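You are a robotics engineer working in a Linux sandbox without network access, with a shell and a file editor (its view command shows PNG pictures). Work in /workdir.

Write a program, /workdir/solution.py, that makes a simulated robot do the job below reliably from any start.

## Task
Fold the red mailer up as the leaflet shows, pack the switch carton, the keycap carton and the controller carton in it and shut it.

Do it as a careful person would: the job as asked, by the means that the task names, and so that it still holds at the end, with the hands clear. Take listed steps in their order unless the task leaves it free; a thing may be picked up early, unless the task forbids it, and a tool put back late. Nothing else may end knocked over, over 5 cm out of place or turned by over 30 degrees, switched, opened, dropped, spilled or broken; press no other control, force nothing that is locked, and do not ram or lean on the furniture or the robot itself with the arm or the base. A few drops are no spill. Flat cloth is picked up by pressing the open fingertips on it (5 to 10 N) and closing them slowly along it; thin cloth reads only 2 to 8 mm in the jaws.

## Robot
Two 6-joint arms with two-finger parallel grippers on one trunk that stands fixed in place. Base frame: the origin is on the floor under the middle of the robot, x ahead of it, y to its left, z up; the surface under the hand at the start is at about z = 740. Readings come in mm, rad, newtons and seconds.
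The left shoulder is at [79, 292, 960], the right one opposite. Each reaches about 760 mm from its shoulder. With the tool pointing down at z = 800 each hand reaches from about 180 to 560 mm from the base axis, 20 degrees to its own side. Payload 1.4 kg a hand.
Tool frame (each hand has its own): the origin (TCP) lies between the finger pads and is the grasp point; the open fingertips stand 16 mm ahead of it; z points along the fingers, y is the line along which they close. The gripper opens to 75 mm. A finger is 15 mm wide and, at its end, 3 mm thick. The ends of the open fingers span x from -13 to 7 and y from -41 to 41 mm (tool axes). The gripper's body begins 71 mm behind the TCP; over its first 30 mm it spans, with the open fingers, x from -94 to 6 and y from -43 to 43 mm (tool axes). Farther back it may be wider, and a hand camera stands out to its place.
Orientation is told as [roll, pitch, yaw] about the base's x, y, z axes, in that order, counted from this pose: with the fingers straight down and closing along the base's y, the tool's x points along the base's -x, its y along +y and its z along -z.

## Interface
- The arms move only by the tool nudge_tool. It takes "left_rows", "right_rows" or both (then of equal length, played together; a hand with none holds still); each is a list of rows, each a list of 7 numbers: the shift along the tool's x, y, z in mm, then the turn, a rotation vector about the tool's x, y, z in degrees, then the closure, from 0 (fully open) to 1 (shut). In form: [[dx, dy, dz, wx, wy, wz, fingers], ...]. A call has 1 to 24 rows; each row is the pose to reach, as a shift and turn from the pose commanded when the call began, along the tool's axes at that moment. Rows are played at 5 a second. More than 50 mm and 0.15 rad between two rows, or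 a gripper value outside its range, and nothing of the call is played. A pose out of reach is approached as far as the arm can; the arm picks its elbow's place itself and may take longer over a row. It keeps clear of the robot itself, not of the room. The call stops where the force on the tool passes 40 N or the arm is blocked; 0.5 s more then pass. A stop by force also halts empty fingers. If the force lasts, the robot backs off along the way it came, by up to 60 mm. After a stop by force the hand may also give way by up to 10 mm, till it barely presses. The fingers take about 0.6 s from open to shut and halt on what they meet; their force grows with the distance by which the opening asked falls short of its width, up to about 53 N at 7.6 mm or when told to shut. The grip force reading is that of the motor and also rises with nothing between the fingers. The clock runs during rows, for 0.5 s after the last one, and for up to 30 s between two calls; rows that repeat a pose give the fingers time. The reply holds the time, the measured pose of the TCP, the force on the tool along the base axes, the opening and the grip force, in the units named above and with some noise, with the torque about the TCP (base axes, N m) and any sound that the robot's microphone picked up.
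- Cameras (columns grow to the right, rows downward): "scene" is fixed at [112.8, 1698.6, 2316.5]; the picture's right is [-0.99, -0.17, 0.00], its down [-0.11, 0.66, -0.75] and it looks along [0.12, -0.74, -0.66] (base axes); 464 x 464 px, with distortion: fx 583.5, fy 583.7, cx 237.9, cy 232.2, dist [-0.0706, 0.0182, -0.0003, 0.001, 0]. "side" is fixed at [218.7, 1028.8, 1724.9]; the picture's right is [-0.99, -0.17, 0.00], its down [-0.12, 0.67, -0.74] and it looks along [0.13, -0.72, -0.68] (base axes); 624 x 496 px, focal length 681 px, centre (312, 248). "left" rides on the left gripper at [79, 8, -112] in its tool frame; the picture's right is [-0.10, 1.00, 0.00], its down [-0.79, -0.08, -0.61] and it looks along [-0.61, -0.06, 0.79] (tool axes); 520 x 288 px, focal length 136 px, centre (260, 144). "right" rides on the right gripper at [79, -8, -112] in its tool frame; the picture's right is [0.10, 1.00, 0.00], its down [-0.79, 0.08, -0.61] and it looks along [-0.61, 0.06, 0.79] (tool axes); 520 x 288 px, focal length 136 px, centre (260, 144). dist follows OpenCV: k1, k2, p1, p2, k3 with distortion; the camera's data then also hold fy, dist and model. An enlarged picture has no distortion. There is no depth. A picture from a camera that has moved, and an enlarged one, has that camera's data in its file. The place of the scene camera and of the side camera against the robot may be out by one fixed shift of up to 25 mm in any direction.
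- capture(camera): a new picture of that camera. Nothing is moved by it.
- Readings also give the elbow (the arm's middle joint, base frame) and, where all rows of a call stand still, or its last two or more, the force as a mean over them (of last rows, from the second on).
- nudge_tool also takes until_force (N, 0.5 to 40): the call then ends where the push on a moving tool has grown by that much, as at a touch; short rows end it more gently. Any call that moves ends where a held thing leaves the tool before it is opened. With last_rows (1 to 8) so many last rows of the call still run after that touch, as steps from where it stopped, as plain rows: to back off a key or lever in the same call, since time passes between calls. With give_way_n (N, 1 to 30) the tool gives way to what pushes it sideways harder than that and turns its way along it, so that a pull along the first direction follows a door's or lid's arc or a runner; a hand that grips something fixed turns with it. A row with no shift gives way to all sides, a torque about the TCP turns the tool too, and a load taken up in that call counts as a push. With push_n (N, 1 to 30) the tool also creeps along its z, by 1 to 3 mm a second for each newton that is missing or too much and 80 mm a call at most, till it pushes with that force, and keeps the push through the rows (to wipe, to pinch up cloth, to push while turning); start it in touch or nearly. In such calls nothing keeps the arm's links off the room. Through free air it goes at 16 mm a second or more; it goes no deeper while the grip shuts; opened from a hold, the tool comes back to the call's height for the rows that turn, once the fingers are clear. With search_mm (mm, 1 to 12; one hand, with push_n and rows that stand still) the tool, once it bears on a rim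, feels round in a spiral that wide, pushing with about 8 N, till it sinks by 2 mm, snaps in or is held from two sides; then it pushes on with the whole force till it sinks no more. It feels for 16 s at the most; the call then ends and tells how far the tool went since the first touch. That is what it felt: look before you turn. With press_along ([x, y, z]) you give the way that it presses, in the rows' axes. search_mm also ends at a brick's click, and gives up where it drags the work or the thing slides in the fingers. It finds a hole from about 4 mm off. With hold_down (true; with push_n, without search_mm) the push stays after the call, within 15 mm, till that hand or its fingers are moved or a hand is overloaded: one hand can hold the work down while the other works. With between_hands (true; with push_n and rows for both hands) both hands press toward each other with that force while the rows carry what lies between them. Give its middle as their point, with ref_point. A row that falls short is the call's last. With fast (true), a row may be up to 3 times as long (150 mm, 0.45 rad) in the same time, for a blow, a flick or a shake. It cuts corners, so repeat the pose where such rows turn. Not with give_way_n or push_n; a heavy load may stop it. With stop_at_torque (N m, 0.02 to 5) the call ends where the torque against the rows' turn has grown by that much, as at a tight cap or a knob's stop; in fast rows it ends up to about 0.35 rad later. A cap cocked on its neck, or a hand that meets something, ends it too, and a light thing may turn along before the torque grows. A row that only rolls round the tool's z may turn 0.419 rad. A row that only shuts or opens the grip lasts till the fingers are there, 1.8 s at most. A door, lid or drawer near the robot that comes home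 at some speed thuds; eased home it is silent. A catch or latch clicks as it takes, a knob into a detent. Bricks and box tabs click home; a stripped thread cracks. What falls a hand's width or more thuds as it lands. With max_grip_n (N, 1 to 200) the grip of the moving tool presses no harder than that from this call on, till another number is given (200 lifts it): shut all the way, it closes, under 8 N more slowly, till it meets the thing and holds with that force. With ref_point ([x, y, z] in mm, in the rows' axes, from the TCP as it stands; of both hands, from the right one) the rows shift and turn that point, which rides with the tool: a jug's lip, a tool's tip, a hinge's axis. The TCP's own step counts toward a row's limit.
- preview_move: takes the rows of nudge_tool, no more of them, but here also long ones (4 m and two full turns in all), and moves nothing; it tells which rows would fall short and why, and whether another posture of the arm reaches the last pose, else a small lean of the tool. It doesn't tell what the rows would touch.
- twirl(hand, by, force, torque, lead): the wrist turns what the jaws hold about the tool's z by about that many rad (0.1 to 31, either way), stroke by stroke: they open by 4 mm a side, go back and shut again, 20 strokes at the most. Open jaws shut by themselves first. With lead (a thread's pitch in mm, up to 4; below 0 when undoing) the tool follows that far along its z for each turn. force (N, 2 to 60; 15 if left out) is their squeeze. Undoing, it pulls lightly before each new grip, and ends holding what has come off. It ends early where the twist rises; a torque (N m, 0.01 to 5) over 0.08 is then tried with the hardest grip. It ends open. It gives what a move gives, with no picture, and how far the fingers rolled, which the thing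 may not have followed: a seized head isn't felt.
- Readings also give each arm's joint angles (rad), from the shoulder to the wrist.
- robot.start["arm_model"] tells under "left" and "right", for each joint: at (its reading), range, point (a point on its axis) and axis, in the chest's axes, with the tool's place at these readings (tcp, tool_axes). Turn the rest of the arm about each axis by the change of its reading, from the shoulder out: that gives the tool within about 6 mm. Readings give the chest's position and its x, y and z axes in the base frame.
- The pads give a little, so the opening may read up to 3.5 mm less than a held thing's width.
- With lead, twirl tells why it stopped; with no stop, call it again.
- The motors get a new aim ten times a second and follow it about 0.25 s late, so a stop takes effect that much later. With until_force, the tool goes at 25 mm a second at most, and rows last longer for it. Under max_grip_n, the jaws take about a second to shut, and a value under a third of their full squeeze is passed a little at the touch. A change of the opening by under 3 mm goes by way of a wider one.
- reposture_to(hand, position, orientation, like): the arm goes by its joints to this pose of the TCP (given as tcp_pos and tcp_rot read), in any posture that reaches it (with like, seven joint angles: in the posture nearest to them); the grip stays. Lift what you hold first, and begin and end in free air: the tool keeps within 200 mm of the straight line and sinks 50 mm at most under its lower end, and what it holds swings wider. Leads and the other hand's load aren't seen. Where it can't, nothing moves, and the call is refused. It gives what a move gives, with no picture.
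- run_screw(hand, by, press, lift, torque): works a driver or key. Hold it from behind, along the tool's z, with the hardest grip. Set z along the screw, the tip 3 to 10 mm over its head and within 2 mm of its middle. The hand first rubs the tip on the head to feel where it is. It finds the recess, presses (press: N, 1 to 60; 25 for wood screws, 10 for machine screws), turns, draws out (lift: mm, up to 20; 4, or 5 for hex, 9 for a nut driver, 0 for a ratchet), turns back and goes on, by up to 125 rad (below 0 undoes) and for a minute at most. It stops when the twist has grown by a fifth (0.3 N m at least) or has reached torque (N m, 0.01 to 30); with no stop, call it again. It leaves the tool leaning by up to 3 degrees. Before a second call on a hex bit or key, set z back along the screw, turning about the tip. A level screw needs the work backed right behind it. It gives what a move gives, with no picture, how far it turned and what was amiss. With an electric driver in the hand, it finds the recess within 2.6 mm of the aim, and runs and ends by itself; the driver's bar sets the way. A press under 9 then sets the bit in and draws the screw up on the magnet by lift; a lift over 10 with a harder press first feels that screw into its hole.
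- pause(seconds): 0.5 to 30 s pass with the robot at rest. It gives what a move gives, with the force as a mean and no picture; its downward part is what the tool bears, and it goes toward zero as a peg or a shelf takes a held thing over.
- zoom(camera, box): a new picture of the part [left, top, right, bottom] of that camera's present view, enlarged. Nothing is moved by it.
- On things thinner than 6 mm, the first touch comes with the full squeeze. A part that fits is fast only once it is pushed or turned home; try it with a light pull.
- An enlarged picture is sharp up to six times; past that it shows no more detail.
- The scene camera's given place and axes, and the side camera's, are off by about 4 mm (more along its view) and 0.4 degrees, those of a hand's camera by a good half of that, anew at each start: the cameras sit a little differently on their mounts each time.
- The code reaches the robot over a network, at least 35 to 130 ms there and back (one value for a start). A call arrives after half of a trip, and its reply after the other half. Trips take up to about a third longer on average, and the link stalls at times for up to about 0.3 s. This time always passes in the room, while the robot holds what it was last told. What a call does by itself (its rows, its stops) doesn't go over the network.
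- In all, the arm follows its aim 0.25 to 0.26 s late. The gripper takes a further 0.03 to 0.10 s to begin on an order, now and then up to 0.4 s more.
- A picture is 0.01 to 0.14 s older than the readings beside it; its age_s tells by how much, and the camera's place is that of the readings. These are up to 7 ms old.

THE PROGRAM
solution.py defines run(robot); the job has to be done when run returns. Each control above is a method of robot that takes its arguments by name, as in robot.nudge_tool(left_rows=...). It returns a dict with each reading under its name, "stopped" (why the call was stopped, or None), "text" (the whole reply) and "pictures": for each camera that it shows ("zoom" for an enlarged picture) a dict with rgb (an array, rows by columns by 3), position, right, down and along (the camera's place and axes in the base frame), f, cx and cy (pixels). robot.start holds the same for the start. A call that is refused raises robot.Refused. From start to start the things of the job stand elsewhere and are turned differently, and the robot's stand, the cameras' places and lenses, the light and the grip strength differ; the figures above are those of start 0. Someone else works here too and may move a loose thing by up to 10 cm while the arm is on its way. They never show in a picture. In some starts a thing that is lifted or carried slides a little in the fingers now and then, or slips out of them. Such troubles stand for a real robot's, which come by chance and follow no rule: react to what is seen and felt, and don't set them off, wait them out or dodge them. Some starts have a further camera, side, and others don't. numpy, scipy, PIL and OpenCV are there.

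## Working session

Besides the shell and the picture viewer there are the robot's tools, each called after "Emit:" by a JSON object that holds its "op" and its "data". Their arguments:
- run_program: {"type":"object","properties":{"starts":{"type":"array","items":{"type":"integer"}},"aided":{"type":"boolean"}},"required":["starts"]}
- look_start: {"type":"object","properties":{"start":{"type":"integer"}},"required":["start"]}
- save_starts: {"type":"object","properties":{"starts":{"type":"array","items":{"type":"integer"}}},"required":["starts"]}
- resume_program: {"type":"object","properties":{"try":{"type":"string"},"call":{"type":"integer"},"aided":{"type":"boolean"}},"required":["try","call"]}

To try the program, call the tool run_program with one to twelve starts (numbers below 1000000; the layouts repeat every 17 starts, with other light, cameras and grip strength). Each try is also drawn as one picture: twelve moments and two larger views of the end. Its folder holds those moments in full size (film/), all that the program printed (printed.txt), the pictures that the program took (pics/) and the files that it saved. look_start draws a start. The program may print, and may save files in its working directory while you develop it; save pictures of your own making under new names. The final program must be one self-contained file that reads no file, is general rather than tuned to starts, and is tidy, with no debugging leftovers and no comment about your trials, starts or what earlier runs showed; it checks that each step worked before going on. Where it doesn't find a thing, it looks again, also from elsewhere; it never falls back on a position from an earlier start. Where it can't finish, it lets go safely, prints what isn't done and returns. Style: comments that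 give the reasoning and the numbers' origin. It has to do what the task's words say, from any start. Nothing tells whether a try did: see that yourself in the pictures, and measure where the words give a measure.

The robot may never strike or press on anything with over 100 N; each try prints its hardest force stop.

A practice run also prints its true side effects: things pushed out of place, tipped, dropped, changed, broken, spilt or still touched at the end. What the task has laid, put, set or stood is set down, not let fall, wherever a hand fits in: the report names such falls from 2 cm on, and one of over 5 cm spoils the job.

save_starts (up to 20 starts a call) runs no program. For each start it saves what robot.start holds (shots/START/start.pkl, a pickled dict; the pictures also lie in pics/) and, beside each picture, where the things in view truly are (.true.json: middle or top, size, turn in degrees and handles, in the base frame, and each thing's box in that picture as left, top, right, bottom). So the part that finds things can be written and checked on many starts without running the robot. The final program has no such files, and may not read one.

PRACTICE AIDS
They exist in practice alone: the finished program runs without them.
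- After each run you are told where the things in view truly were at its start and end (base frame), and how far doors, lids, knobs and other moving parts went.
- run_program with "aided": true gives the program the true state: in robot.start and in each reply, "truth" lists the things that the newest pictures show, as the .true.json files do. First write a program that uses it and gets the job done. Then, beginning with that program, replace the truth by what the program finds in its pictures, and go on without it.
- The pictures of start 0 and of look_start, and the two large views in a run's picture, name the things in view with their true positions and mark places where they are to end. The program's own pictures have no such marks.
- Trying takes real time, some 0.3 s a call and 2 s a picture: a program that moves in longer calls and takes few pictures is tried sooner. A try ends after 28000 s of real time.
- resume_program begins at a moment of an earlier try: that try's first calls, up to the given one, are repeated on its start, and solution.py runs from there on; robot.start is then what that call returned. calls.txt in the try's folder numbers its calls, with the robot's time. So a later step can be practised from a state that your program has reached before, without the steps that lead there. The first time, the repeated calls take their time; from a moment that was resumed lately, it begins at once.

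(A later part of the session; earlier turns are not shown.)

View /workdir/pics/m0.png

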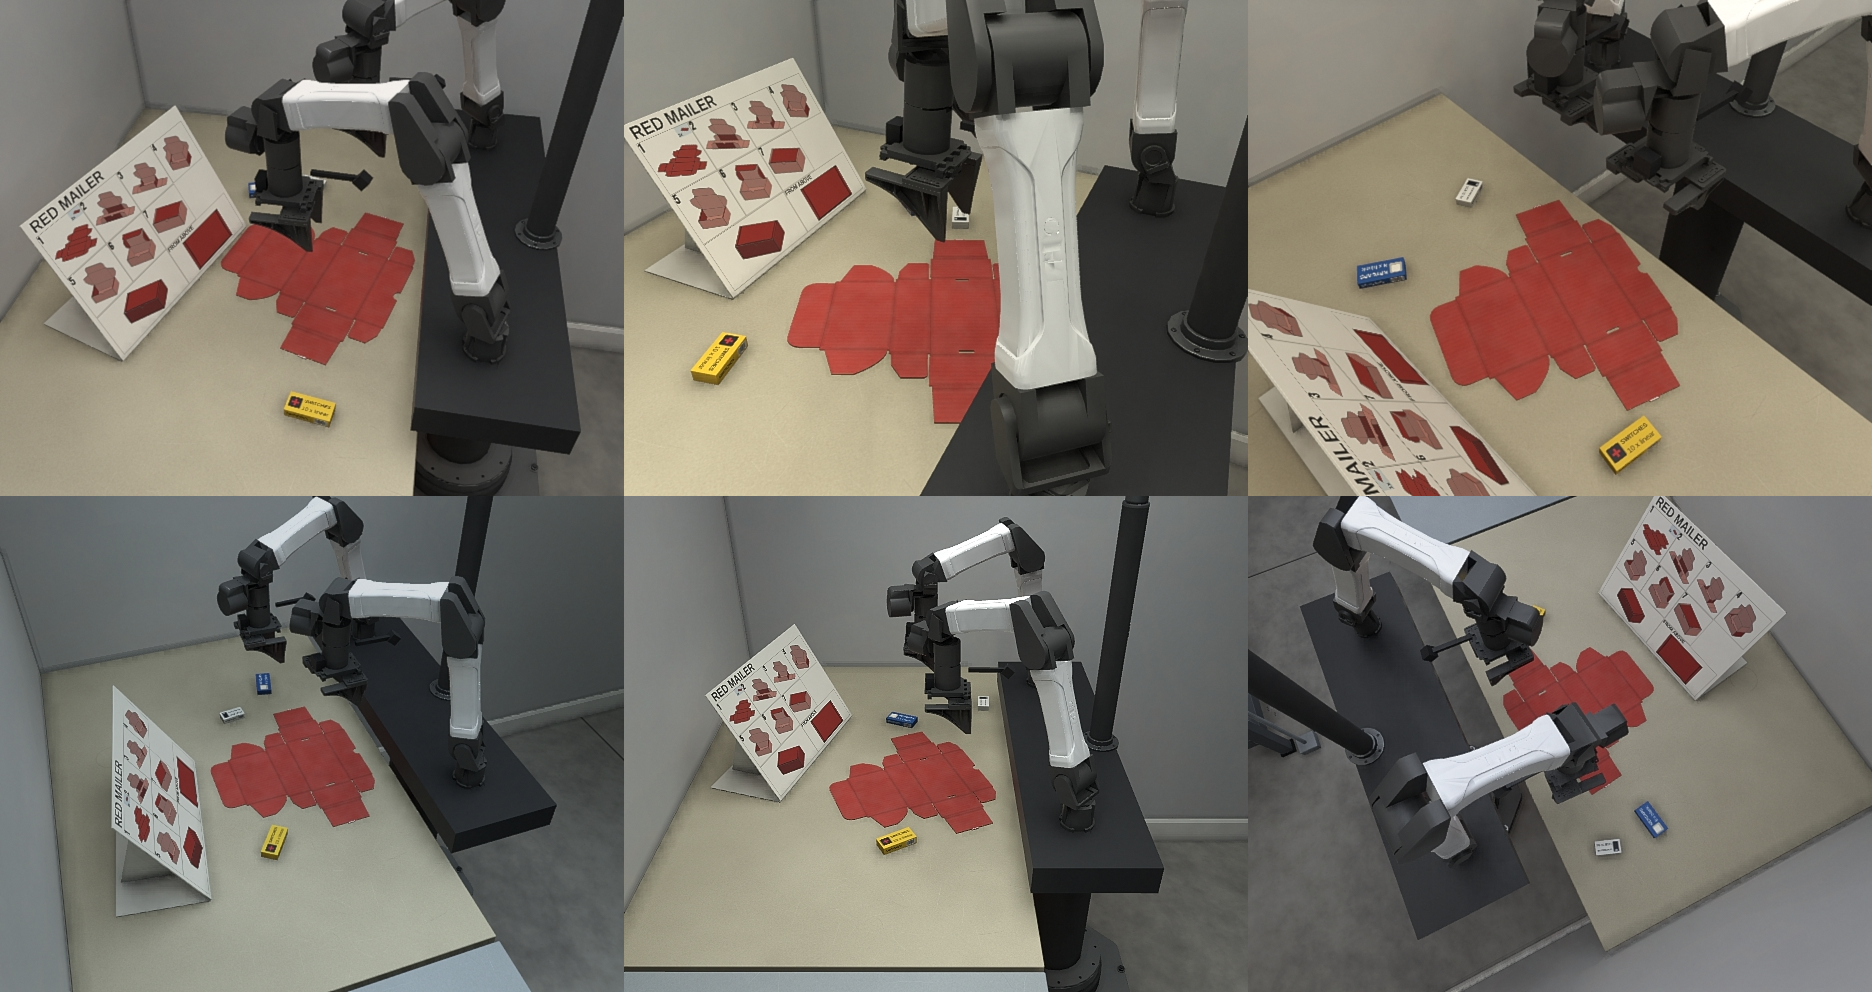

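View /workdir/pics/m6.png

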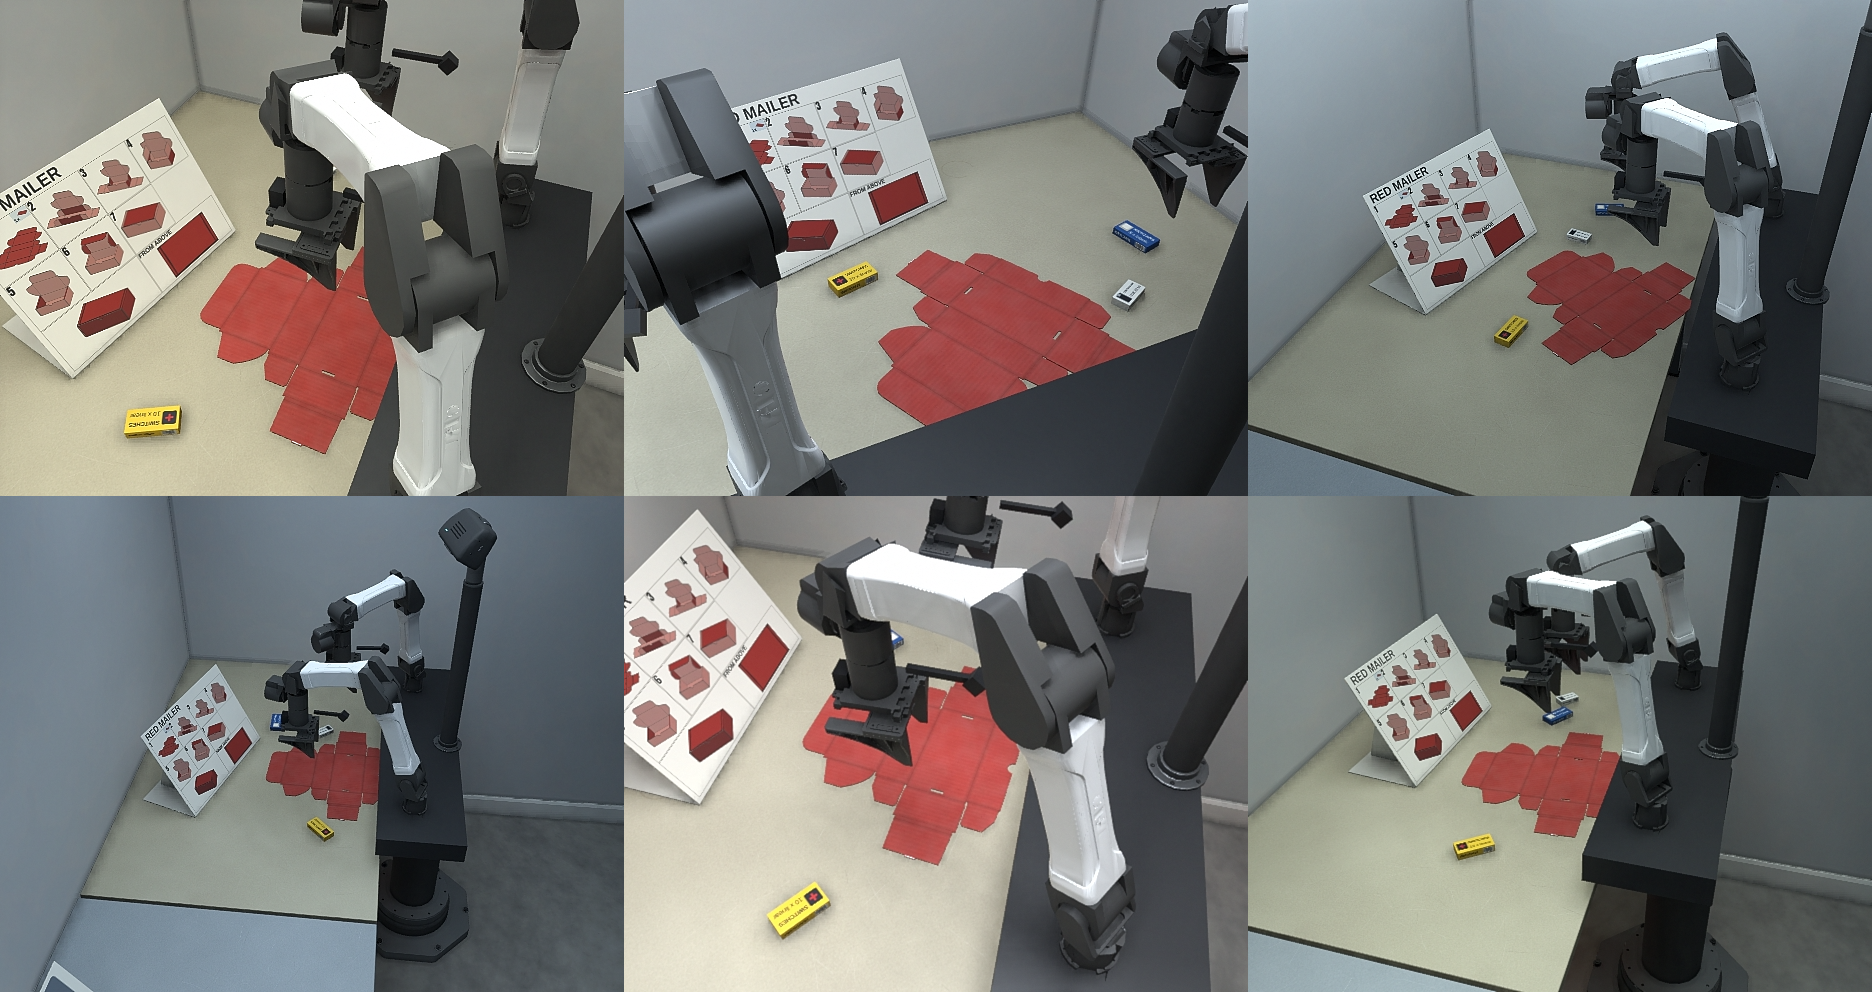

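View /workdir/pics/m12.png

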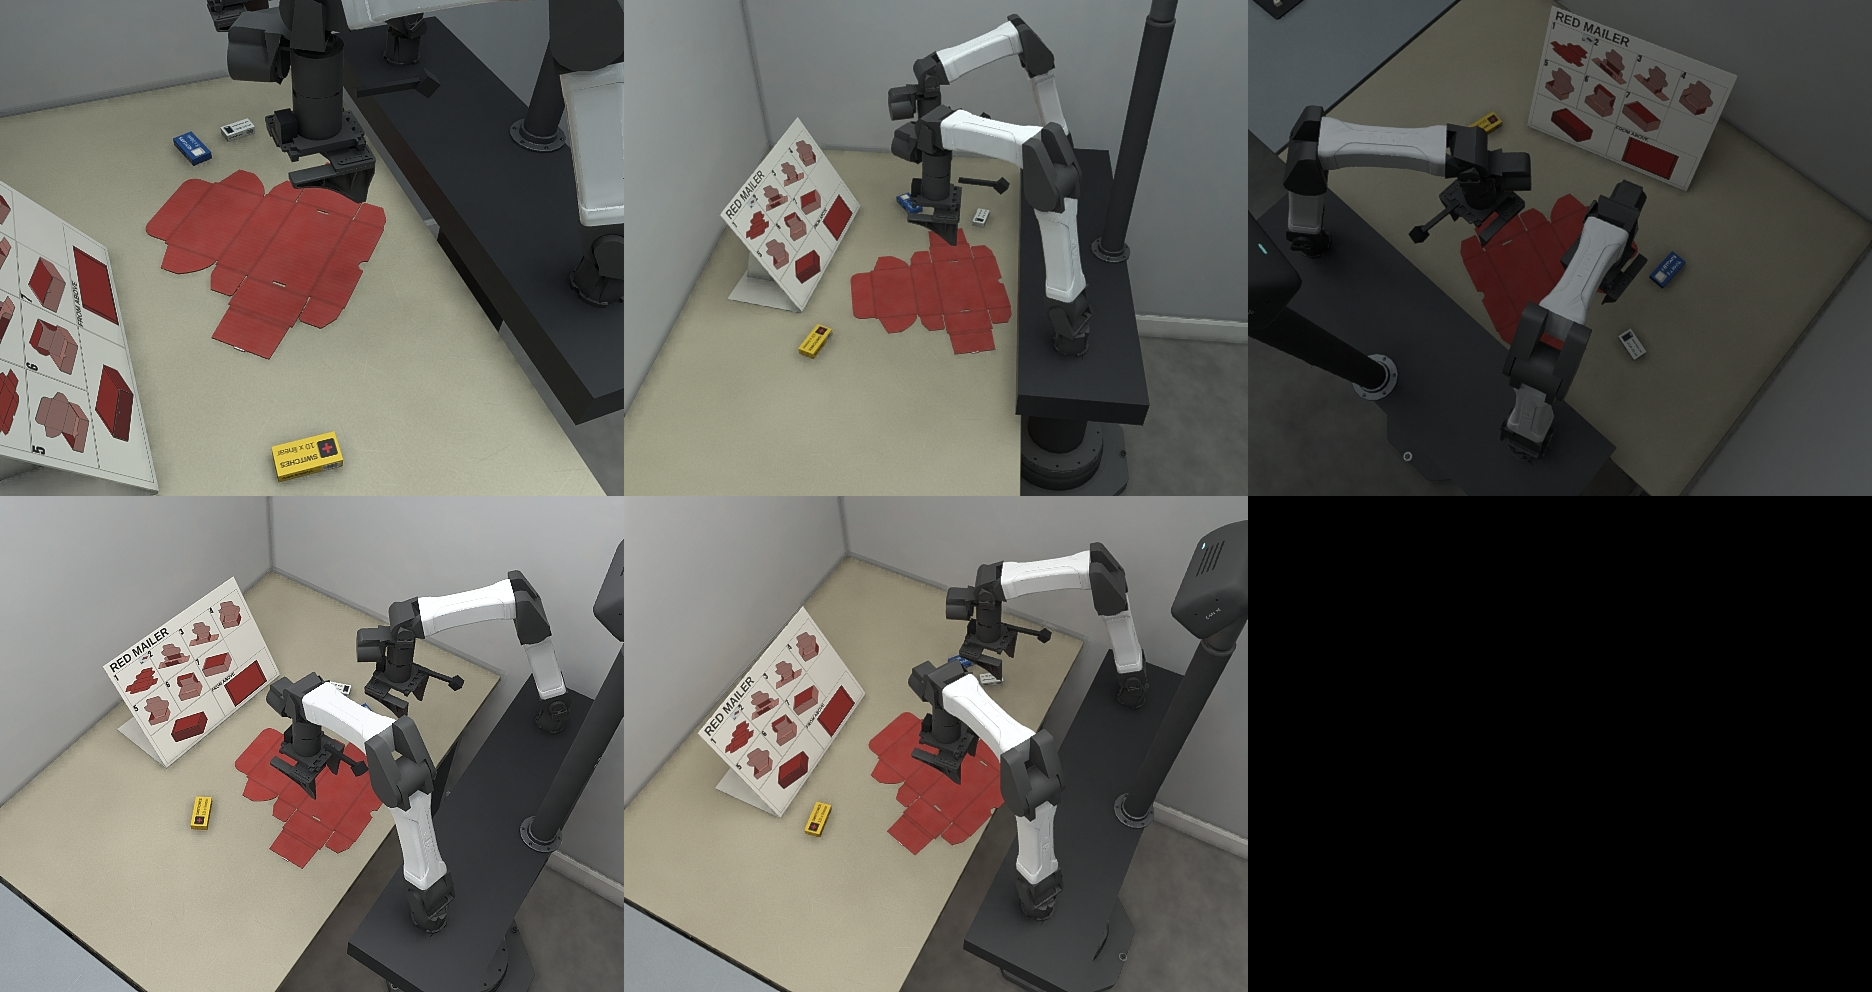

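```bash
cd /workdir; cat > solution.py <<'EOF'
def run(robot):
    print([a for a in dir(robot) if not a.startswith('_')])
    print(robot.start.keys())
    for box in ([0,50,250,300],[0,100,110,210],[80,60,190,170],[40,170,150,280],[130,140,240,250],[90,100,200,210],[150,220,390,440]):
        r=robot.zoom(camera='side',box=box)
        print(r['text'], r['pictures']['zoom']['rgb'].shape, {k:v for k,v in r['pictures']['zoom'].items() if k!='rgb'})
    r=robot.zoom(camera='left',box=[160,44,360,244])
    print(r['text'], r['pictures']['zoom']['rgb'].shape, {k:v for k,v in r['pictures']['zoom'].items() if k!='rgb'})
    r=robot.zoom(camera='left',box=[0,0,520,288])
    print(r['text'], r['pictures']['zoom']['rgb'].shape, {k:v for k,v in r['pictures']['zoom'].items() if k!='rgb'})
    r=robot.capture(camera='left')
    print(r.keys(), r['text'])
    print(r.get('truth'))
EOF
```

```text
(no output)
```

Emit:
{"op": "run_program", "data": {"starts": [1], "aided": true}}

```text
start 1: the program ran to its end; ended at 1 s after 10 calls; force stops 0; side effects: none; picture: runs/002_start1/film.png
truly, at the start (base frame, mm): red mailer middle [280.0, -50.0, 741.0], turned -65.0 degrees; switch carton middle [542.0, 194.0, 749.0], turned 102.0 degrees; red mailer inside top [284.0, -48.0, 743.0], turned -65.0 degrees; keycap carton middle [513.0, -329.0, 748.0], turned -41.0 degrees; controller carton middle [401.0, -313.0, 748.0], turned -67.0 degrees; red mailer left outer wall middle [228.0, 61.0, 741.0], turned to -0.0 degrees (shut 90.0, open 0.0); red mailer left back ear middle [303.0, 85.0, 741.0], turned to 0.0 degrees (shut 90.0, open 0.0); red mailer back wall middle [353.0, -15.0, 741.0], turned to -0.0 degrees (shut 90.0, open 0.0); red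 mailer left wall top middle [214.0, 90.0, 741.0], turned to -0.0 degrees (shut 90.0, open 0.0); red mailer left front ear middle [161.0, 17.0, 741.0], turned to -0.0 degrees (shut 90.0, open 0.0); red mailer front wall middle [208.0, -85.0, 741.0], turned to 0.0 degrees (shut 90.0, open 0.0); red mailer left inner wall middle [200.0, 118.0, 741.0], turned to -0.0 degrees (shut 90.0, open 0.0); red mailer right inner wall middle [361.0, -218.0, 741.0], turned to -0.0 degrees (shut 90.0, open 0.0); red mailer right wall top middle [347.0, -190.0, 741.0], turned to -0.0 degrees (shut 90.0, open 0.0); red mailer left lid wing middle [380.0, 112.0, 741.0], turned to 0.0 degrees (shut 90.0, open 0.0); red mailer right outer wall middle [333.0, -161.0, 741.0], turned to -0.0 degrees (shut 90.0, open 0.0)
truly, at the end (base frame, mm): red mailer middle [280.0, -50.0, 741.0], turned -65.0 degrees; switch carton middle [542.0, 194.0, 749.0], turned 102.0 degrees; red mailer inside top [284.0, -48.0, 743.0], turned -65.0 degrees; keycap carton middle [513.0, -329.0, 748.0], turned -41.0 degrees; controller carton middle [401.0, -313.0, 748.0], turned -67.0 degrees; red mailer left outer wall middle [228.0, 61.0, 741.0], turned to -0.0 degrees (shut 90.0, open 0.0); red mailer left back ear middle [303.0, 85.0, 741.0], turned to 0.0 degrees (shut 90.0, open 0.0); red mailer back wall middle [353.0, -15.0, 741.0], turned to -0.0 degrees (shut 90.0, open 0.0); red mailer left wall top middle [214.0, 90.0, 741.0], turned to -0.0 degrees (shut 90.0, open 0.0); red mailer left front ear middle [161.0, 17.0, 741.0], turned to -0.0 degrees (shut 90.0, open 0.0); red mailer front wall middle [208.0, -85.0, 741.0], turned to 0.0 degrees (shut 90.0, open 0.0); red mailer left inner wall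 middle [200.0, 118.0, 741.0], turned to -0.0 degrees (shut 90.0, open 0.0); red mailer right inner wall middle [361.0, -218.0, 741.0], turned to -0.0 degrees (shut 90.0, open 0.0); red mailer right wall top middle [347.0, -190.0, 741.0], turned to -0.0 degrees (shut 90.0, open 0.0); red mailer left lid wing middle [380.0, 112.0, 741.0], turned to 0.0 degrees (shut 90.0, open 0.0); red mailer right outer wall middle [333.0, -161.0, 741.0], turned to -0.0 degrees (shut 90.0, open 0.0)
truly, parts that move: red mailer left outer wall turns from 90 (shut) to 0 (open) degrees: -0 at the start, -0 to -0 on the way, -0 at the end; red mailer left back ear turns from 90 (shut) to 0 (open) degrees: 0 at the start, 0 to 0 on the way, 0 at the end; red mailer back wall turns from 90 (shut) to 0 (open) degrees: -0 at the start, -0 to -0 on the way, -0 at the end; red mailer left wall top turns from 90 (shut) to 0 (open) degrees: -0 at the start, -0 to -0 on the way, -0 at the end; red mailer left front ear turns from 90 (shut) to 0 (open) degrees: -0 at the start, -0 to -0 on the way, -0 at the end; red mailer front wall turns from 90 (shut) to 0 (open) degrees: 0 at the start, 0 to 0 on the way, 0 at the end; red mailer left inner wall turns from 90 (shut) to 0 (open) degrees: -0 at the start, -0 to -0 on the way, -0 at the end; red mailer right inner wall turns from 90 (shut) to 0 (open) degrees: -0 at the start, -0 to -0 on the way, -0 at the end
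', 'centre': [513.0, -329.0, 748.0], 'size': [80.0, 40.0, 16.0], 'yaw': -41.0, 'tilt': 0, 'foot_top_z': [740.0, 756.0]}, {'name': 'controller carton', 'centre': [401.0, -313.0, 748.0], 'size': [60.0, 32.0, 16.0], 'yaw': -67.0, 'tilt': 0, 'foot_top_z': [740.0, 756.0]}, {'name': 'red mailer left outer wall', 'centre': [228.0, 61.0, 741.0], 'moves': 'turns', 'axis': [0.9, 0.43, 0.0], 'pivot': [240.0, 34.0, 741.0], 'now': -0.0, 'shut_open': [90.0, 0.0]}, {'name': 'red mailer left back ear', 'centre': [303.0, 85.0, 741.0], 'handles': [[293.0, 99.0, 741.0]], 'moves': 'turns', 'axis': [0.9, 0.43, 0.0], 'pivot': [315.0, 66.0, 741.0], 'now': 0.0, 'shut_open': [90.0, 0.0]}, {'name': 'red mailer back wall', 'centre': [353.0, -15.0, 741.0], 'moves': 'turns', 'axis': [0.43, -0.9, 0.0], 'pivot': [327.0, -28.0, 741.0], 'now': -0.0, 'shut_open': [90.0, 0.0]}, {'name': 'red mailer left wall top', 'centre': [214.0, 90.0, 741.0], 'moves': 'turns', 'axis': [0.9, 0.43, 0.0], 'pivot': [215.0, 86.0, 741.0], 'now': -0.0, 'shut_open': [90.0, 0.0]}, {'name': 'red mailer left front ear', 'centre': [161.0, 17.0, 741.0], 'handles': [[157.0, 34.0, 741.0]], 'moves': 'turns', 'axis': [0.9, 0.43, 0.0], 'pivot': [168.0, -4.0, 741.0], 'now': -0.0, 'shut_open': [90.0, 0.0]}, {'name': 'red mailer front wall', 'centre': [208.0, -85.0, 741.0], 'moves': 'turns', 'axis': [-0.43, 0.9, 0.0], 'pivot': [234.0, -72.0, 741.0], 'now': 0.0, 'shut_open': [90.0, 0.0]}, {'name': 'red mailer left inner wall', 'centre': [200.0, 118.0, 741.0], 'handles': [[191.0, 137.0, 741.0]], 'moves': 'turns', 'axis': [0.9, 0.43, 0.0], 'pivot': [212.0, 93.0, 741.0], 'now': -0.0, 'shut_open': [90.0, 0.0]}, {'name': 'red mailer right inner wall', 'centre': [361.0, -218.0, 741.0], 'handles': [[370.0, -237.0, 741.0]], 'moves': 'turns', 'axis':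 [-0.9, -0.43, 0.0], 'pivot': [348.0, -193.0, 741.0], 'now': -0.0, 'shut_open': [90.0, 0.0]}, {'name': 'red mailer right wall top', 'centre': [347.0, -190.0, 741.0], 'moves': 'turns', 'axis': [-0.9, -0.43, 0.0], 'pivot': [346.0, -187.0, 741.0], 'now': -0.0, 'shut_open': [90.0, 0.0]}, {'name': 'red mailer left lid wing', 'centre': [380.0, 112.0, 741.0], 'handles': [[381.0, 134.0, 741.0]], 'moves': 'turns', 'axis': [0.9, 0.43, 0.0], 'pivot': [388.0, 92.0, 741.0], 'now': 0.0, 'shut_open': [90.0, 0.0]}, {'name': 'red mailer right outer wall', 'centre': [333.0, -161.0, 741.0], 'moves': 'turns', 'axis': [-0.9, -0.43, 0.0], 'pivot': [321.0, -134.0, 741.0], 'now': -0.0, 'shut_open': [90.0, 0.0]}]
```

```bash
cd /workdir; ls -R runs | head -80; cut -c1-600 runs/002_start1/printed.txt | head -60; cat runs/002_start1/calls.txt
```

```text
runs:
002_start1

runs/002_start1:
calls.txt
film
film.png
pics
printed.txt
solution.py

runs/002_start1/film:
00_0s.png
01_0s.png
02_0s.png
03_0s.png
04_0s.png
05_0s.png
06_1s.png
07_1s.png
08_1s.png
09_1s.png
10_1s.png
11_1s.png

runs/002_start1/pics:
000_left.json
000_left.png
000_right.json
000_right.png
000_scene.json
000_scene.png
000_side.json
000_side.png
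001_zoom.json
001_zoom.png
002_zoom.json
002_zoom.png
003_zoom.json
003_zoom.png
004_zoom.json
004_zoom.png
005_zoom.json
005_zoom.png
006_zoom.json
006_zoom.png
007_zoom.json
007_zoom.png
008_zoom.json
008_zoom.png
009_zoom.json
009_zoom.png
010_left.json
010_left.png
['Refused', 'start']
dict_keys(['stopped', 'text', 't', 'left_tcp_pos', 'left_tcp_rot', 'left_force', 'left_ft_torque', 'left_gripper_width', 'left_grip_force', 'left_joint angles', 'left_elbow', 'right_tcp_pos', 'right_tcp_rot', 'right_force', 'right_ft_torque', 'right_gripper_width', 'right_grip_force', 'right_joint angles', 'right_elbow', 'chest position', 'chest axes', 'truth', 'pictures', 'arm_model'])
1.98 times; it has an f, cx and cy of its own (496, 624, 3) {'position': array([  29.4,  607.6, 1308.8]), 'right': array([-0.9008, -0.4343,  0.    ]), 'down': array([-0.2343,  0.486 , -0.8419]), 'along': array([ 0.3656, -0.7584, -0.5396]), 'f': 1162.5, 'cx': 619.0, 'cy': 392.8, 'age_s': 0.082}
4.51 times; it has an f, cx and cy of its own (496, 624, 3) {'position': array([  29.4,  607.6, 1308.8]), 'right': array([-0.9008, -0.4343,  0.    ]), 'down': array([-0.2343,  0.486 , -0.8419]), 'along': array([ 0.3656, -0.7584, -0.5396]), 'f': 2642.0, 'cx': 1406.8, 'cy': 667.3, 'age_s': 0.105}
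4.51 times; it has an f, cx and cy of its own (496, 624, 3) {'position': array([  29.4,  607.6, 1308.8]), 'right': array([-0.9008, -0.4343,  0.    ]), 'down': array([-0.2343,  0.486 , -0.8419]), 'along': array([ 0.3656, -0.7584, -0.5396]), 'f': 2642.0, 'cx': 1110.1, 'cy': 847.7, 'age_s': 0.119}
4.51 times; it has an f, cx and cy of its own (496, 624, 3) {'position': array([  29.4,  607.6, 1308.8]), 'right': array([-0.9008, -0.4343,  0.    ]), 'down': array([-0.2343,  0.486 , -0.8419]), 'along': array([ 0.3656, -0.7584, -0.5396]), 'f': 2642.0, 'cx': 1290.5, 'cy': 351.7, 'age_s': 0.065}
4.51 times; it has an f, cx and cy of its own (496, 624, 3) {'position': array([  29.4,  607.6, 1308.8]), 'right': array([-0.9008, -0.4343,  0.    ]), 'down': array([-0.2343,  0.486 , -0.8419]), 'along': array([ 0.3656, -0.7584, -0.5396]), 'f': 2642.0, 'cx': 884.7, 'cy': 487.0, 'age_s': 0.078}
4.51 times; it has an f, cx and cy of its own (496, 624, 3) {'position': array([  29.4,  607.6, 1308.8]), 'right': array([-0.9008, -0.4343,  0.    ]), 'down': array([-0.2343,  0.486 , -0.8419]), 'along': array([ 0.3656, -0.7584, -0.5396]), 'f': 2642.0, 'cx': 1065.0, 'cy': 667.3, 'age_s': 0.082}
2.25 times; it has an f, cx and cy of its own (496, 624, 3) {'position': array([  29.4,  607.6, 1308.8]), 'right': array([-0.9008, -0.4343,  0.    ]), 'down': array([-0.2343,  0.486 , -0.8419]), 'along': array([ 0.3656, -0.7584, -0.5396]), 'f': 1321.0, 'cx': 406.7, 'cy': 63.1, 'age_s': 0.095}
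1.44 times; it has an f, cx and cy of its own (288, 520, 3) {'position': array([ 192.6,   31. , 1064.4]), 'right': array([0.0996, 0.995 , 0.0017]), 'down': array([ 0.7833, -0.0795,  0.6166]), 'along': array([ 0.6136, -0.0602, -0.7873]), 'f': 195.4, 'cx': 260.0, 'cy': 144.0, 'age_s': 0.034}
1.00 times; it has an f, cx and cy of its own (288, 520, 3) {'position': array([ 192.6,   31. , 1064.4]), 'right': array([0.0996, 0.995 , 0.0017]), 'down': array([ 0.7833, -0.0795,  0.6166]), 'along': array([ 0.6136, -0.0602, -0.7873]), 'f': 135.7, 'cx': 260.0, 'cy': 144.0, 'age_s': 0.037}
dict_keys(['stopped', 'text', 'taken', 'truth', 'pictures']) taken
[{'name': 'red mailer', 'centre': [280.0, -50.0, 741.0], 'size': [186.0, 103.0, 3.0], 'yaw': -65.0, 'tilt': 0, 'foot_top_z': [740.0, 743.0]}, {'name': 'switch carton', 'centre': [542.0, 194.0, 749.0], 'size': [80.0, 38.0, 19.0], 'yaw': 102.0, 'tilt': 0, 'foot_top_z': [740.0, 759.0]}, {'name': 'red mailer inside', 'top': [284.0, -48.0, 743.0], 'size': [142.0, 76.0], 'yaw': -65.0}, {'name': 'keycap carton', 'centre': [513.0, -329.0, 748.0], 'size': [80.0, 40.0, 16.0], 'yaw': -41.0, 'tilt': 0, 'foot_top_z': [740.0, 756.0]}, {'name': 'controller carton', 'centre': [401.0, -313.0, 748.0], 'size': [
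1 0.1 s zoom
2 0.2 s zoom
3 0.3 s zoom
4 0.3 s zoom
5 0.4 s zoom
6 0.5 s zoom
7 0.6 s zoom
8 0.6 s zoom
9 0.7 s zoom
10 0.8 s capture
```

```bash
cd /workdir; python3 -c "
from PIL import Image
ims=[Image.open('runs/002_start1/pics/%03d_zoom.png'%s) for s in range(1,7)]
W=Image.new('RGB',(624*3,496*2))
for i,im in enumerate(ims): W.paste(im,((i%3)*624,(i//3)*496))
W.save('pics/leaf.png')
"
```

```text
(no output)
```

View /workdir/pics/leaf.png

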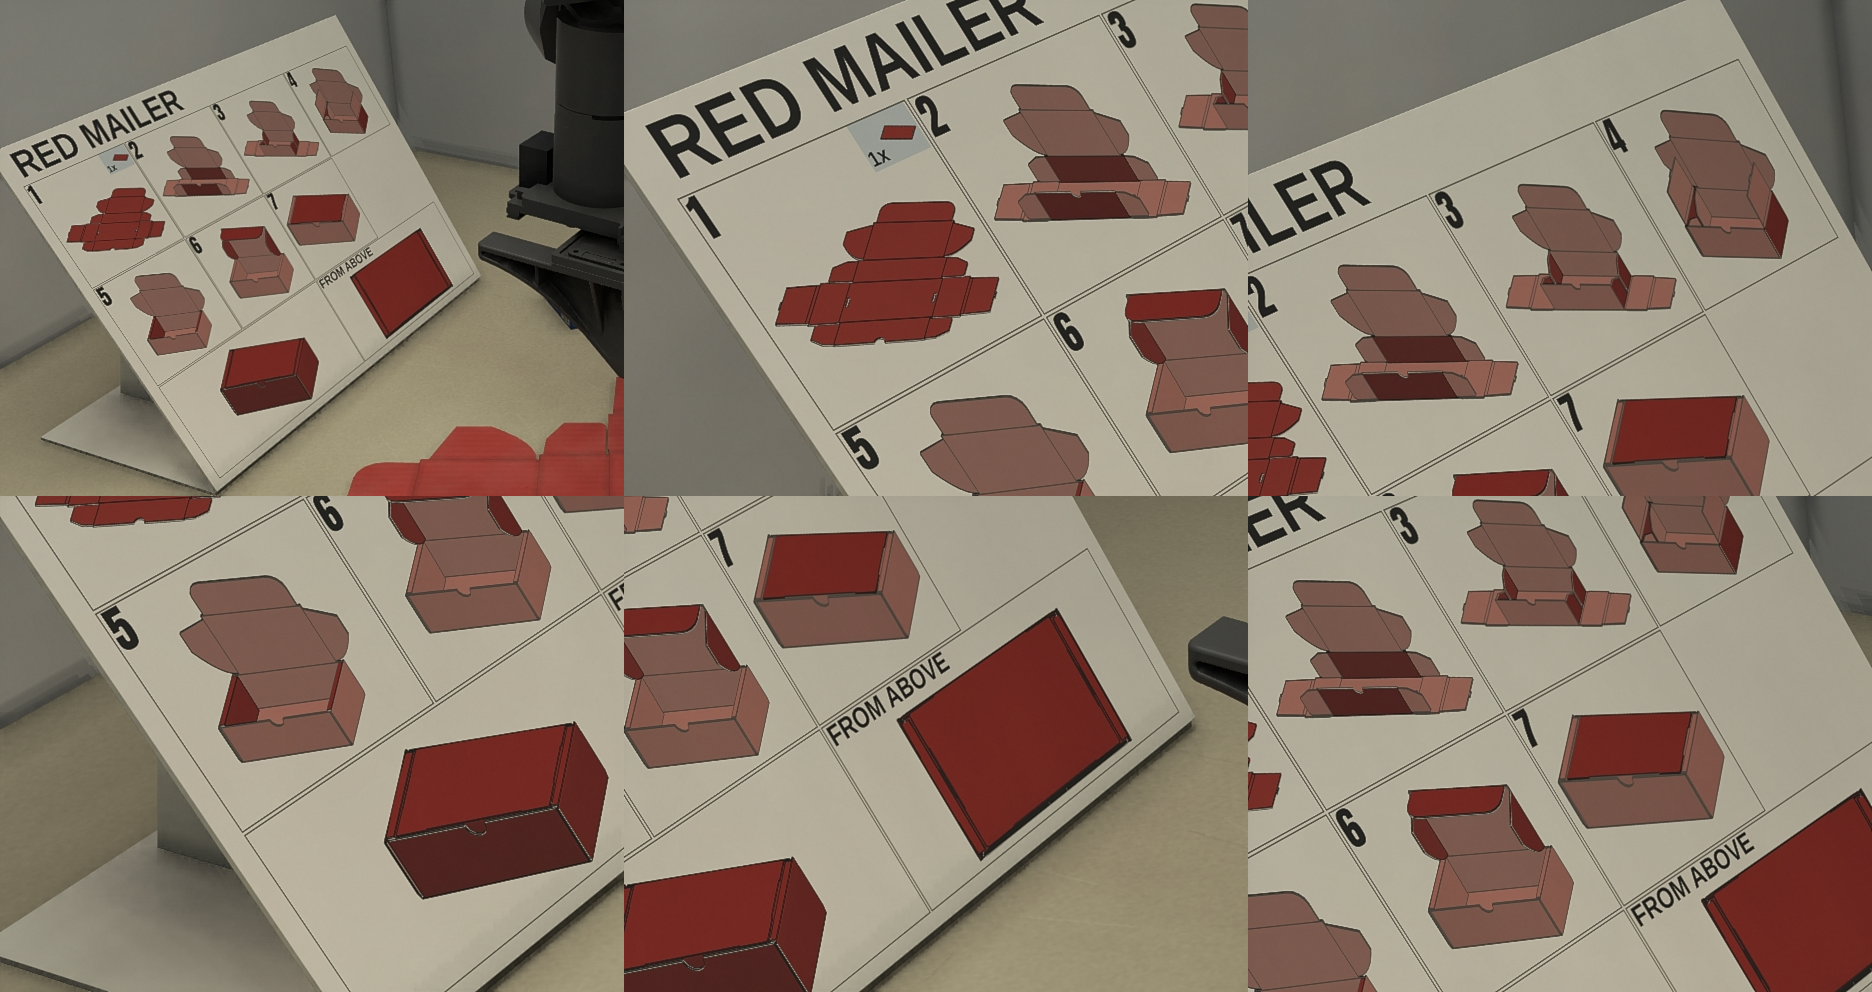

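```bash
cd /workdir; cat > solution.py <<'EOF'
import pickle, numpy as np
def run(robot):
    out=[]
    robot.nudge_tool(left_rows=[[0,20*i,-2*i,0,0,0,0] for i in range(1,9)], right_rows=[[0,-20*i,-2*i,0,0,0,0] for i in range(1,9)])
    for x in (150,230,310,390):
        for y in (170,250,330):
            r=robot.zoom(camera='side',box=[x,y,x+104,y+83])
            out.append(r['pictures']['zoom'])
    r=robot.capture(camera='side'); out.append(r['pictures']['side'])
    pickle.dump((out,r['truth']),open('z.pkl','wb'))
    r=robot.pause(seconds=0.5)
    print(r.keys()); print(r['text'])
    r=robot.nudge_tool(left_rows=[[0,0,0,0,0,0,1]]*4)
    print(r.keys(), r['pictures'].keys()); print(r['text']); print(r['truth'])
    r=robot.preview_move(left_rows=[[0,0,0,0,0,0,1],[-500,0,0,0,0,0,1]])
    print(r)
EOF
```

```text
(no output)
```

Emit:
{"op": "run_program", "data": {"starts": [2], "aided": true}}

```text
start 2: the program ran to its end; ended at 6 s after 17 calls; force stops 0; side effects: none; picture: runs/003_start2/film.png
truly, at the start (base frame, mm): red mailer middle [439.0, 47.0, 741.0], turned -107.0 degrees; switch carton middle [582.0, 276.0, 749.0], turned 173.0 degrees; red mailer inside top [443.0, 46.0, 743.0], turned -107.0 degrees; keycap carton middle [680.0, -217.0, 748.0], turned -28.0 degrees; controller carton middle [452.0, -271.0, 748.0], turned 31.0 degrees; red mailer front wall middle [362.0, 71.0, 741.0], turned to 0.0 degrees (shut 90.0, open 0.0); red mailer right inner wall middle [383.0, -131.0, 741.0], turned to -0.0 degrees (shut 90.0, open 0.0); red mailer right front ear middle [330.0, -37.0, 741.0], turned to -0.0 degrees (shut 90.0, open 0.0); red mailer right wall top middle [393.0, -101.0, 741.0], turned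 to -0.0 degrees (shut 90.0, open 0.0); red mailer right outer wall middle [402.0, -70.0, 741.0], turned to -0.0 degrees (shut 90.0, open 0.0); red mailer left front ear middle [397.0, 178.0, 741.0], turned to -0.0 degrees (shut 90.0, open 0.0); red mailer left outer wall middle [475.0, 164.0, 741.0], turned to -0.0 degrees (shut 90.0, open 0.0); red mailer right back ear middle [481.0, -84.0, 741.0], turned to 0.0 degrees (shut 90.0, open 0.0); red mailer left wall top middle [485.0, 195.0, 741.0], turned to -0.0 degrees (shut 90.0, open 0.0); red mailer back wall middle [516.0, 23.0, 741.0], turned to -0.0 degrees (shut 90.0, open 0.0); red mailer left inner wall middle [494.0, 225.0, 741.0], turned to -0.0 degrees (shut 90.0, open 0.0)
truly, at the end (base frame, mm): red mailer middle [439.0, 47.0, 741.0], turned -107.0 degrees; switch carton middle [582.0, 276.0, 749.0], turned 173.0 degrees; red mailer inside top [443.0, 46.0, 743.0], turned -107.0 degrees; keycap carton middle [680.0, -217.0, 748.0], turned -28.0 degrees; controller carton middle [452.0, -271.0, 748.0], turned 31.0 degrees; red mailer left front ear middle [397.0, 178.0, 741.0], turned to -0.0 degrees (shut 90.0, open 0.0); red mailer right inner wall middle [383.0, -131.0, 741.0], turned to -0.0 degrees (shut 90.0, open 0.0); red mailer left wall top middle [485.0, 195.0, 741.0], turned to -0.0 degrees (shut 90.0, open 0.0); red mailer left inner wall middle [494.0, 225.0, 741.0], turned to -0.0 degrees (shut 90.0, open 0.0); red mailer left outer wall middle [475.0, 164.0, 741.0], turned to -0.0 degrees (shut 90.0, open 0.0); red mailer front wall middle [362.0, 71.0, 741.0], turned to 0.0 degrees (shut 90.0, open 0.0); red mailer right wall top middle [393.0, -101.0, 741.0], turned to -0.0 degrees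 (shut 90.0, open 0.0); red mailer right outer wall middle [402.0, -70.0, 741.0], turned to -0.0 degrees (shut 90.0, open 0.0); red mailer right front ear middle [330.0, -37.0, 741.0], turned to -0.0 degrees (shut 90.0, open 0.0); red mailer left back ear middle [548.0, 131.0, 741.0], turned to 0.0 degrees (shut 90.0, open 0.0); red mailer right back ear middle [481.0, -84.0, 741.0], turned to 0.0 degrees (shut 90.0, open 0.0)
truly, parts that move: red mailer front wall turns from 90 (shut) to 0 (open) degrees: 0 at the start, 0 to 0 on the way, 0 at the end; red mailer right inner wall turns from 90 (shut) to 0 (open) degrees: -0 at the start, -0 to -0 on the way, -0 at the end; red mailer right front ear turns from 90 (shut) to 0 (open) degrees: -0 at the start, -0 to -0 on the way, -0 at the end; red mailer right wall top turns from 90 (shut) to 0 (open) degrees: -0 at the start, -0 to -0 on the way, -0 at the end; red mailer right outer wall turns from 90 (shut) to 0 (open) degrees: -0 at the start, -0 to -0 on the way, -0 at the end; red mailer left front ear turns from 90 (shut) to 0 (open) degrees: -0 at the start, -0 to -0 on the way, -0 at the end; red mailer left outer wall turns from 90 (shut) to 0 (open) degrees: -0 at the start, -0 to -0 on the way, -0 at the end; red mailer right back ear turns from 90 (shut) to 0 (open) degrees: 0 at the start, 0 to 0 on the way, 0 at the end
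w': -28.0, 'tilt': 0, 'foot_top_z': [740.0, 756.0]}, {'name': 'controller carton', 'centre': [452.0, -271.0, 748.0], 'size': [60.0, 32.0, 16.0], 'yaw': 31.0, 'tilt': 0, 'foot_top_z': [740.0, 756.0]}, {'name': 'red mailer left front ear', 'centre': [397.0, 178.0, 741.0], 'handles': [[405.0, 193.0, 741.0]], 'moves': 'turns', 'axis': [0.95, -0.3, 0.0], 'pivot': [388.0, 157.0, 741.0], 'now': -0.0, 'shut_open': [90.0, 0.0]}, {'name': 'red mailer right inner wall', 'centre': [383.0, -131.0, 741.0], 'handles': [[377.0, -151.0, 741.0]], 'moves': 'turns', 'axis': [-0.95, 0.3, 0.0], 'pivot': [392.0, -104.0, 741.0], 'now': -0.0, 'shut_open': [90.0, 0.0]}, {'name': 'red mailer left wall top', 'centre': [485.0, 195.0, 741.0], 'moves': 'turns', 'axis': [0.95, -0.3, 0.0], 'pivot': [484.0, 192.0, 741.0], 'now': -0.0, 'shut_open': [90.0, 0.0]}, {'name': 'red mailer left inner wall', 'centre': [494.0, 225.0, 741.0], 'handles': [[500.0, 245.0, 741.0]], 'moves': 'turns', 'axis': [0.95, -0.3, 0.0], 'pivot': [486.0, 198.0, 741.0], 'now': -0.0, 'shut_open': [90.0, 0.0]}, {'name': 'red mailer left outer wall', 'centre': [475.0, 164.0, 741.0], 'moves': 'turns', 'axis': [0.95, -0.3, 0.0], 'pivot': [466.0, 136.0, 741.0], 'now': -0.0, 'shut_open': [90.0, 0.0]}, {'name': 'red mailer front wall', 'centre': [362.0, 71.0, 741.0], 'moves': 'turns', 'axis': [0.3, 0.95, 0.0], 'pivot': [390.0, 63.0, 741.0], 'now': 0.0, 'shut_open': [90.0, 0.0]}, {'name': 'red mailer right wall top', 'centre': [393.0, -101.0, 741.0], 'moves': 'turns', 'axis': [-0.95, 0.3, 0.0], 'pivot': [394.0, -97.0, 741.0], 'now': -0.0, 'shut_open': [90.0, 0.0]}, {'name': 'red mailer right outer wall', 'centre': [402.0, -70.0, 741.0], 'moves': 'turns', 'axis': [-0.95, 0.3, 0.0], 'pivot': [411.0, -42.0, 741.0], 'now': -0.0, 'shut_open': [90.0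, 0.0]}, {'name': 'red mailer right front ear', 'centre': [330.0, -37.0, 741.0], 'handles': [[328.0, -54.0, 741.0]], 'moves': 'turns', 'axis': [-0.95, 0.3, 0.0], 'pivot': [334.0, -15.0, 741.0], 'now': -0.0, 'shut_open': [90.0, 0.0]}, {'name': 'red mailer left back ear', 'centre': [548.0, 131.0, 741.0], 'handles': [[549.0, 148.0, 741.0]], 'moves': 'turns', 'axis': [0.95, -0.3, 0.0], 'pivot': [543.0, 109.0, 741.0], 'now': 0.0, 'shut_open': [90.0, 0.0]}, {'name': 'red mailer right back ear', 'centre': [481.0, -84.0, 741.0], 'handles': [[472.0, -99.0, 741.0]], 'moves': 'turns', 'axis': [-0.95, 0.3, 0.0], 'pivot': [490.0, -63.0, 741.0], 'now': 0.0, 'shut_open': [90.0, 0.0]}], 'pictures': {}}
```

```bash
cd /workdir; cut -c1-400 runs/003_start2/printed.txt | head -60; ls runs/003_start2/
cat > ortho0.py <<'EOF'
import pickle,numpy as np,cv2
out,tr=pickle.load(open('runs/003_start2/z.pkl','rb'))
c=np.array([439,47,743.]); a=np.radians(-107.3)
ex=np.array([np.cos(a),np.sin(a),0]); ey=np.array([-np.sin(a),np.cos(a),0])
S=3
u=np.arange(-230*S,230*S)/S; v=np.arange(280*S,-130*S,-1)/S
U,V=np.meshgrid(u,v)
P=c+U[...,None]*ex+V[...,None]*ey
img=np.zeros(U.shape+(3,),np.uint8)
for p in [out[-1]]+out[:-1]:
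    d=P-p['position']; z=d@p['along']
    x=(d@p['right']/z*p['f']+p['cx']-.5).astype('f4'); y=(d@p['down']/z*p['f']+p['cy']-.5).astype('f4')
    h,w=p['rgb'].shape[:2]
    m=(x>2)&(x<w-3)&(y>2)&(y<h-3)
    img[m]=cv2.remap(p['rgb'],x,y,cv2.INTER_LINEAR)[m]
img=cv2.cvtColor(img,cv2.COLOR_RGB2BGR)
for k in range(-220,221,20):
    cv2.putText(img,str(k),((k+230)*S-10,12),0,.4,(0,0,0)); cv2.line(img,((k+230)*S,14),((k+230)*S,24),(0,0,0))
for k in range(-120,281,20):
    cv2.putText(img,str(k),(2,(280-k)*S+4),0,.4,(0,0,0)); cv2.line(img,(34,(280-k)*S),(44,(280-k)*S),(0,0,0))
cv2.imwrite('pics/ortho.png',img)
EOF
python3 ortho0.py
```

```text
dict_keys(['stopped', 'text', 't', 'left_tcp_pos', 'left_tcp_rot', 'left_force', 'left_mean force', 'left_ft_torque', 'left_gripper_width', 'left_grip_force', 'left_joint angles', 'left_elbow', 'right_tcp_pos', 'right_tcp_rot', 'right_force', 'right_mean force', 'right_ft_torque', 'right_gripper_width', 'right_grip_force', 'right_joint angles', 'right_elbow', 'chest position', 'chest axes', 'truth
t: 4.1
left_tcp_pos: [321.4, 261.5, 964.6]
left_tcp_rot: [0.002, -0.005, -0.003]
left_force: [0.2, -2.0, 0.4]
left_mean force: [0.5, -0.43, 0.18]
left_ft_torque: [0.02, -0.02, 0.0]
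left_gripper_width: 75.1
left_grip_force: 0.1
left_joint angles: [0.127, 0.134, 0.0, 1.742, 1.262, 1.573, 0.124]
left_elbow: [115.3, 292.6, 1219.8]
right_tcp_pos: [311.6, -281.7, 969.1]
right_tcp_rot: [-0.012, 0.005, 0.003]
right_force: [1.8, -0.1, -0.1]
right_mean force: [0.67, -0.08, 0.24]
right_ft_torque: [0.0, -0.01, -0.02]
right_gripper_width: 74.9
right_grip_force: 0.0
right_joint angles: [0.07, 0.098, 0.0, 1.766, 1.283, 1.583, 0.066]
right_elbow: [106.0, -295.5, 1224.7]
chest position: [-0.1, -0.0, 960.1]
chest axes: [[1.0, 0.0, 0.0], [0.0, 1.0, 0.0], [0.0, 0.0, 1.0]]
dict_keys(['stopped', 'text', 't', 'left_tcp_pos', 'left_tcp_rot', 'left_force', 'left_mean force', 'left_ft_torque', 'left_gripper_width', 'left_grip_force', 'left_joint angles', 'left_elbow', 'right_tcp_pos', 'right_tcp_rot', 'right_force', 'right_mean force', 'right_ft_torque', 'right_gripper_width', 'right_grip_force', 'right_joint angles', 'right_elbow', "left joints allow a turn about the to
t: 5.9
left_tcp_pos: [321.5, 260.3, 964.9]
left_tcp_rot: [-0.004, -0.004, -0.004]
left_force: [1.1, -0.9, -0.4]
left_mean force: [0.6, -0.15, 0.28]
left_ft_torque: [-0.01, 0.02, 0.02]
left_gripper_width: 0.1
left_grip_force: 41.8
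left_joint angles: [0.127, 0.134, 0.0, 1.742, 1.262, 1.567, 0.124]
left_elbow: [115.3, 292.6, 1219.8]
right_tcp_pos: [311.6, -281.7, 969.1]
right_tcp_rot: [-0.012, 0.005, 0.003]
right_force: [-0.3, 0.7, -0.5]
right_mean force: [0.72, 0.45, 0.08]
right_ft_torque: [0.0, -0.01, -0.01]
right_gripper_width: 74.9
right_grip_force: 0.1
right_joint angles: [0.07, 0.098, 0.0, 1.766, 1.283, 1.583, 0.066]
right_elbow: [106.0, -295.5, 1224.7]
left joints allow a turn about the tool's z of: [2.269, -1.92]
chest position: [-0.1, -0.0, 960.1]
chest axes: [[1.0, 0.0, 0.0], [0.0, 1.0, 0.0], [0.0, 0.0, 1.0]]
[{'name': 'red mailer', 'centre': [439.0, 47.0, 741.0], 'size': [186.0, 103.0, 3.0], 'yaw': -107.0, 'tilt': 0, 'foot_top_z': [740.0, 743.0]}, {'name': 'switch carton', 'centre': [582.0, 276.0, 749.0], 'size': [80.0, 38.0, 19.0], 'yaw': 173.0, 'tilt': 0, 'foot_top_z': [740.0, 759.0]}, {'name': 'red mailer inside', 'top': [443.0, 46.0, 743.0], 'size': [142.0, 76.0], 'yaw': -107.0}, {'name': 'keycap 
{'stopped': None, 'text': 'left hand would fall short: row 2 (row 2: joint 4 at its end (1 is at the shoulder); short by 357.0 mm and 0.0 rad; no clear posture reaches the last pose from here)', 'left hand would fall short': 'row 2 (row 2: joint 4 at its end (1 is at the shoulder); short by 357.0 mm and 0.0 rad; no clear posture reaches the last pose from here)', 'truth': [{'name': 'red mailer', '
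calls.txt
film
film.png
pics
printed.txt
solution.py
z.pkl
```

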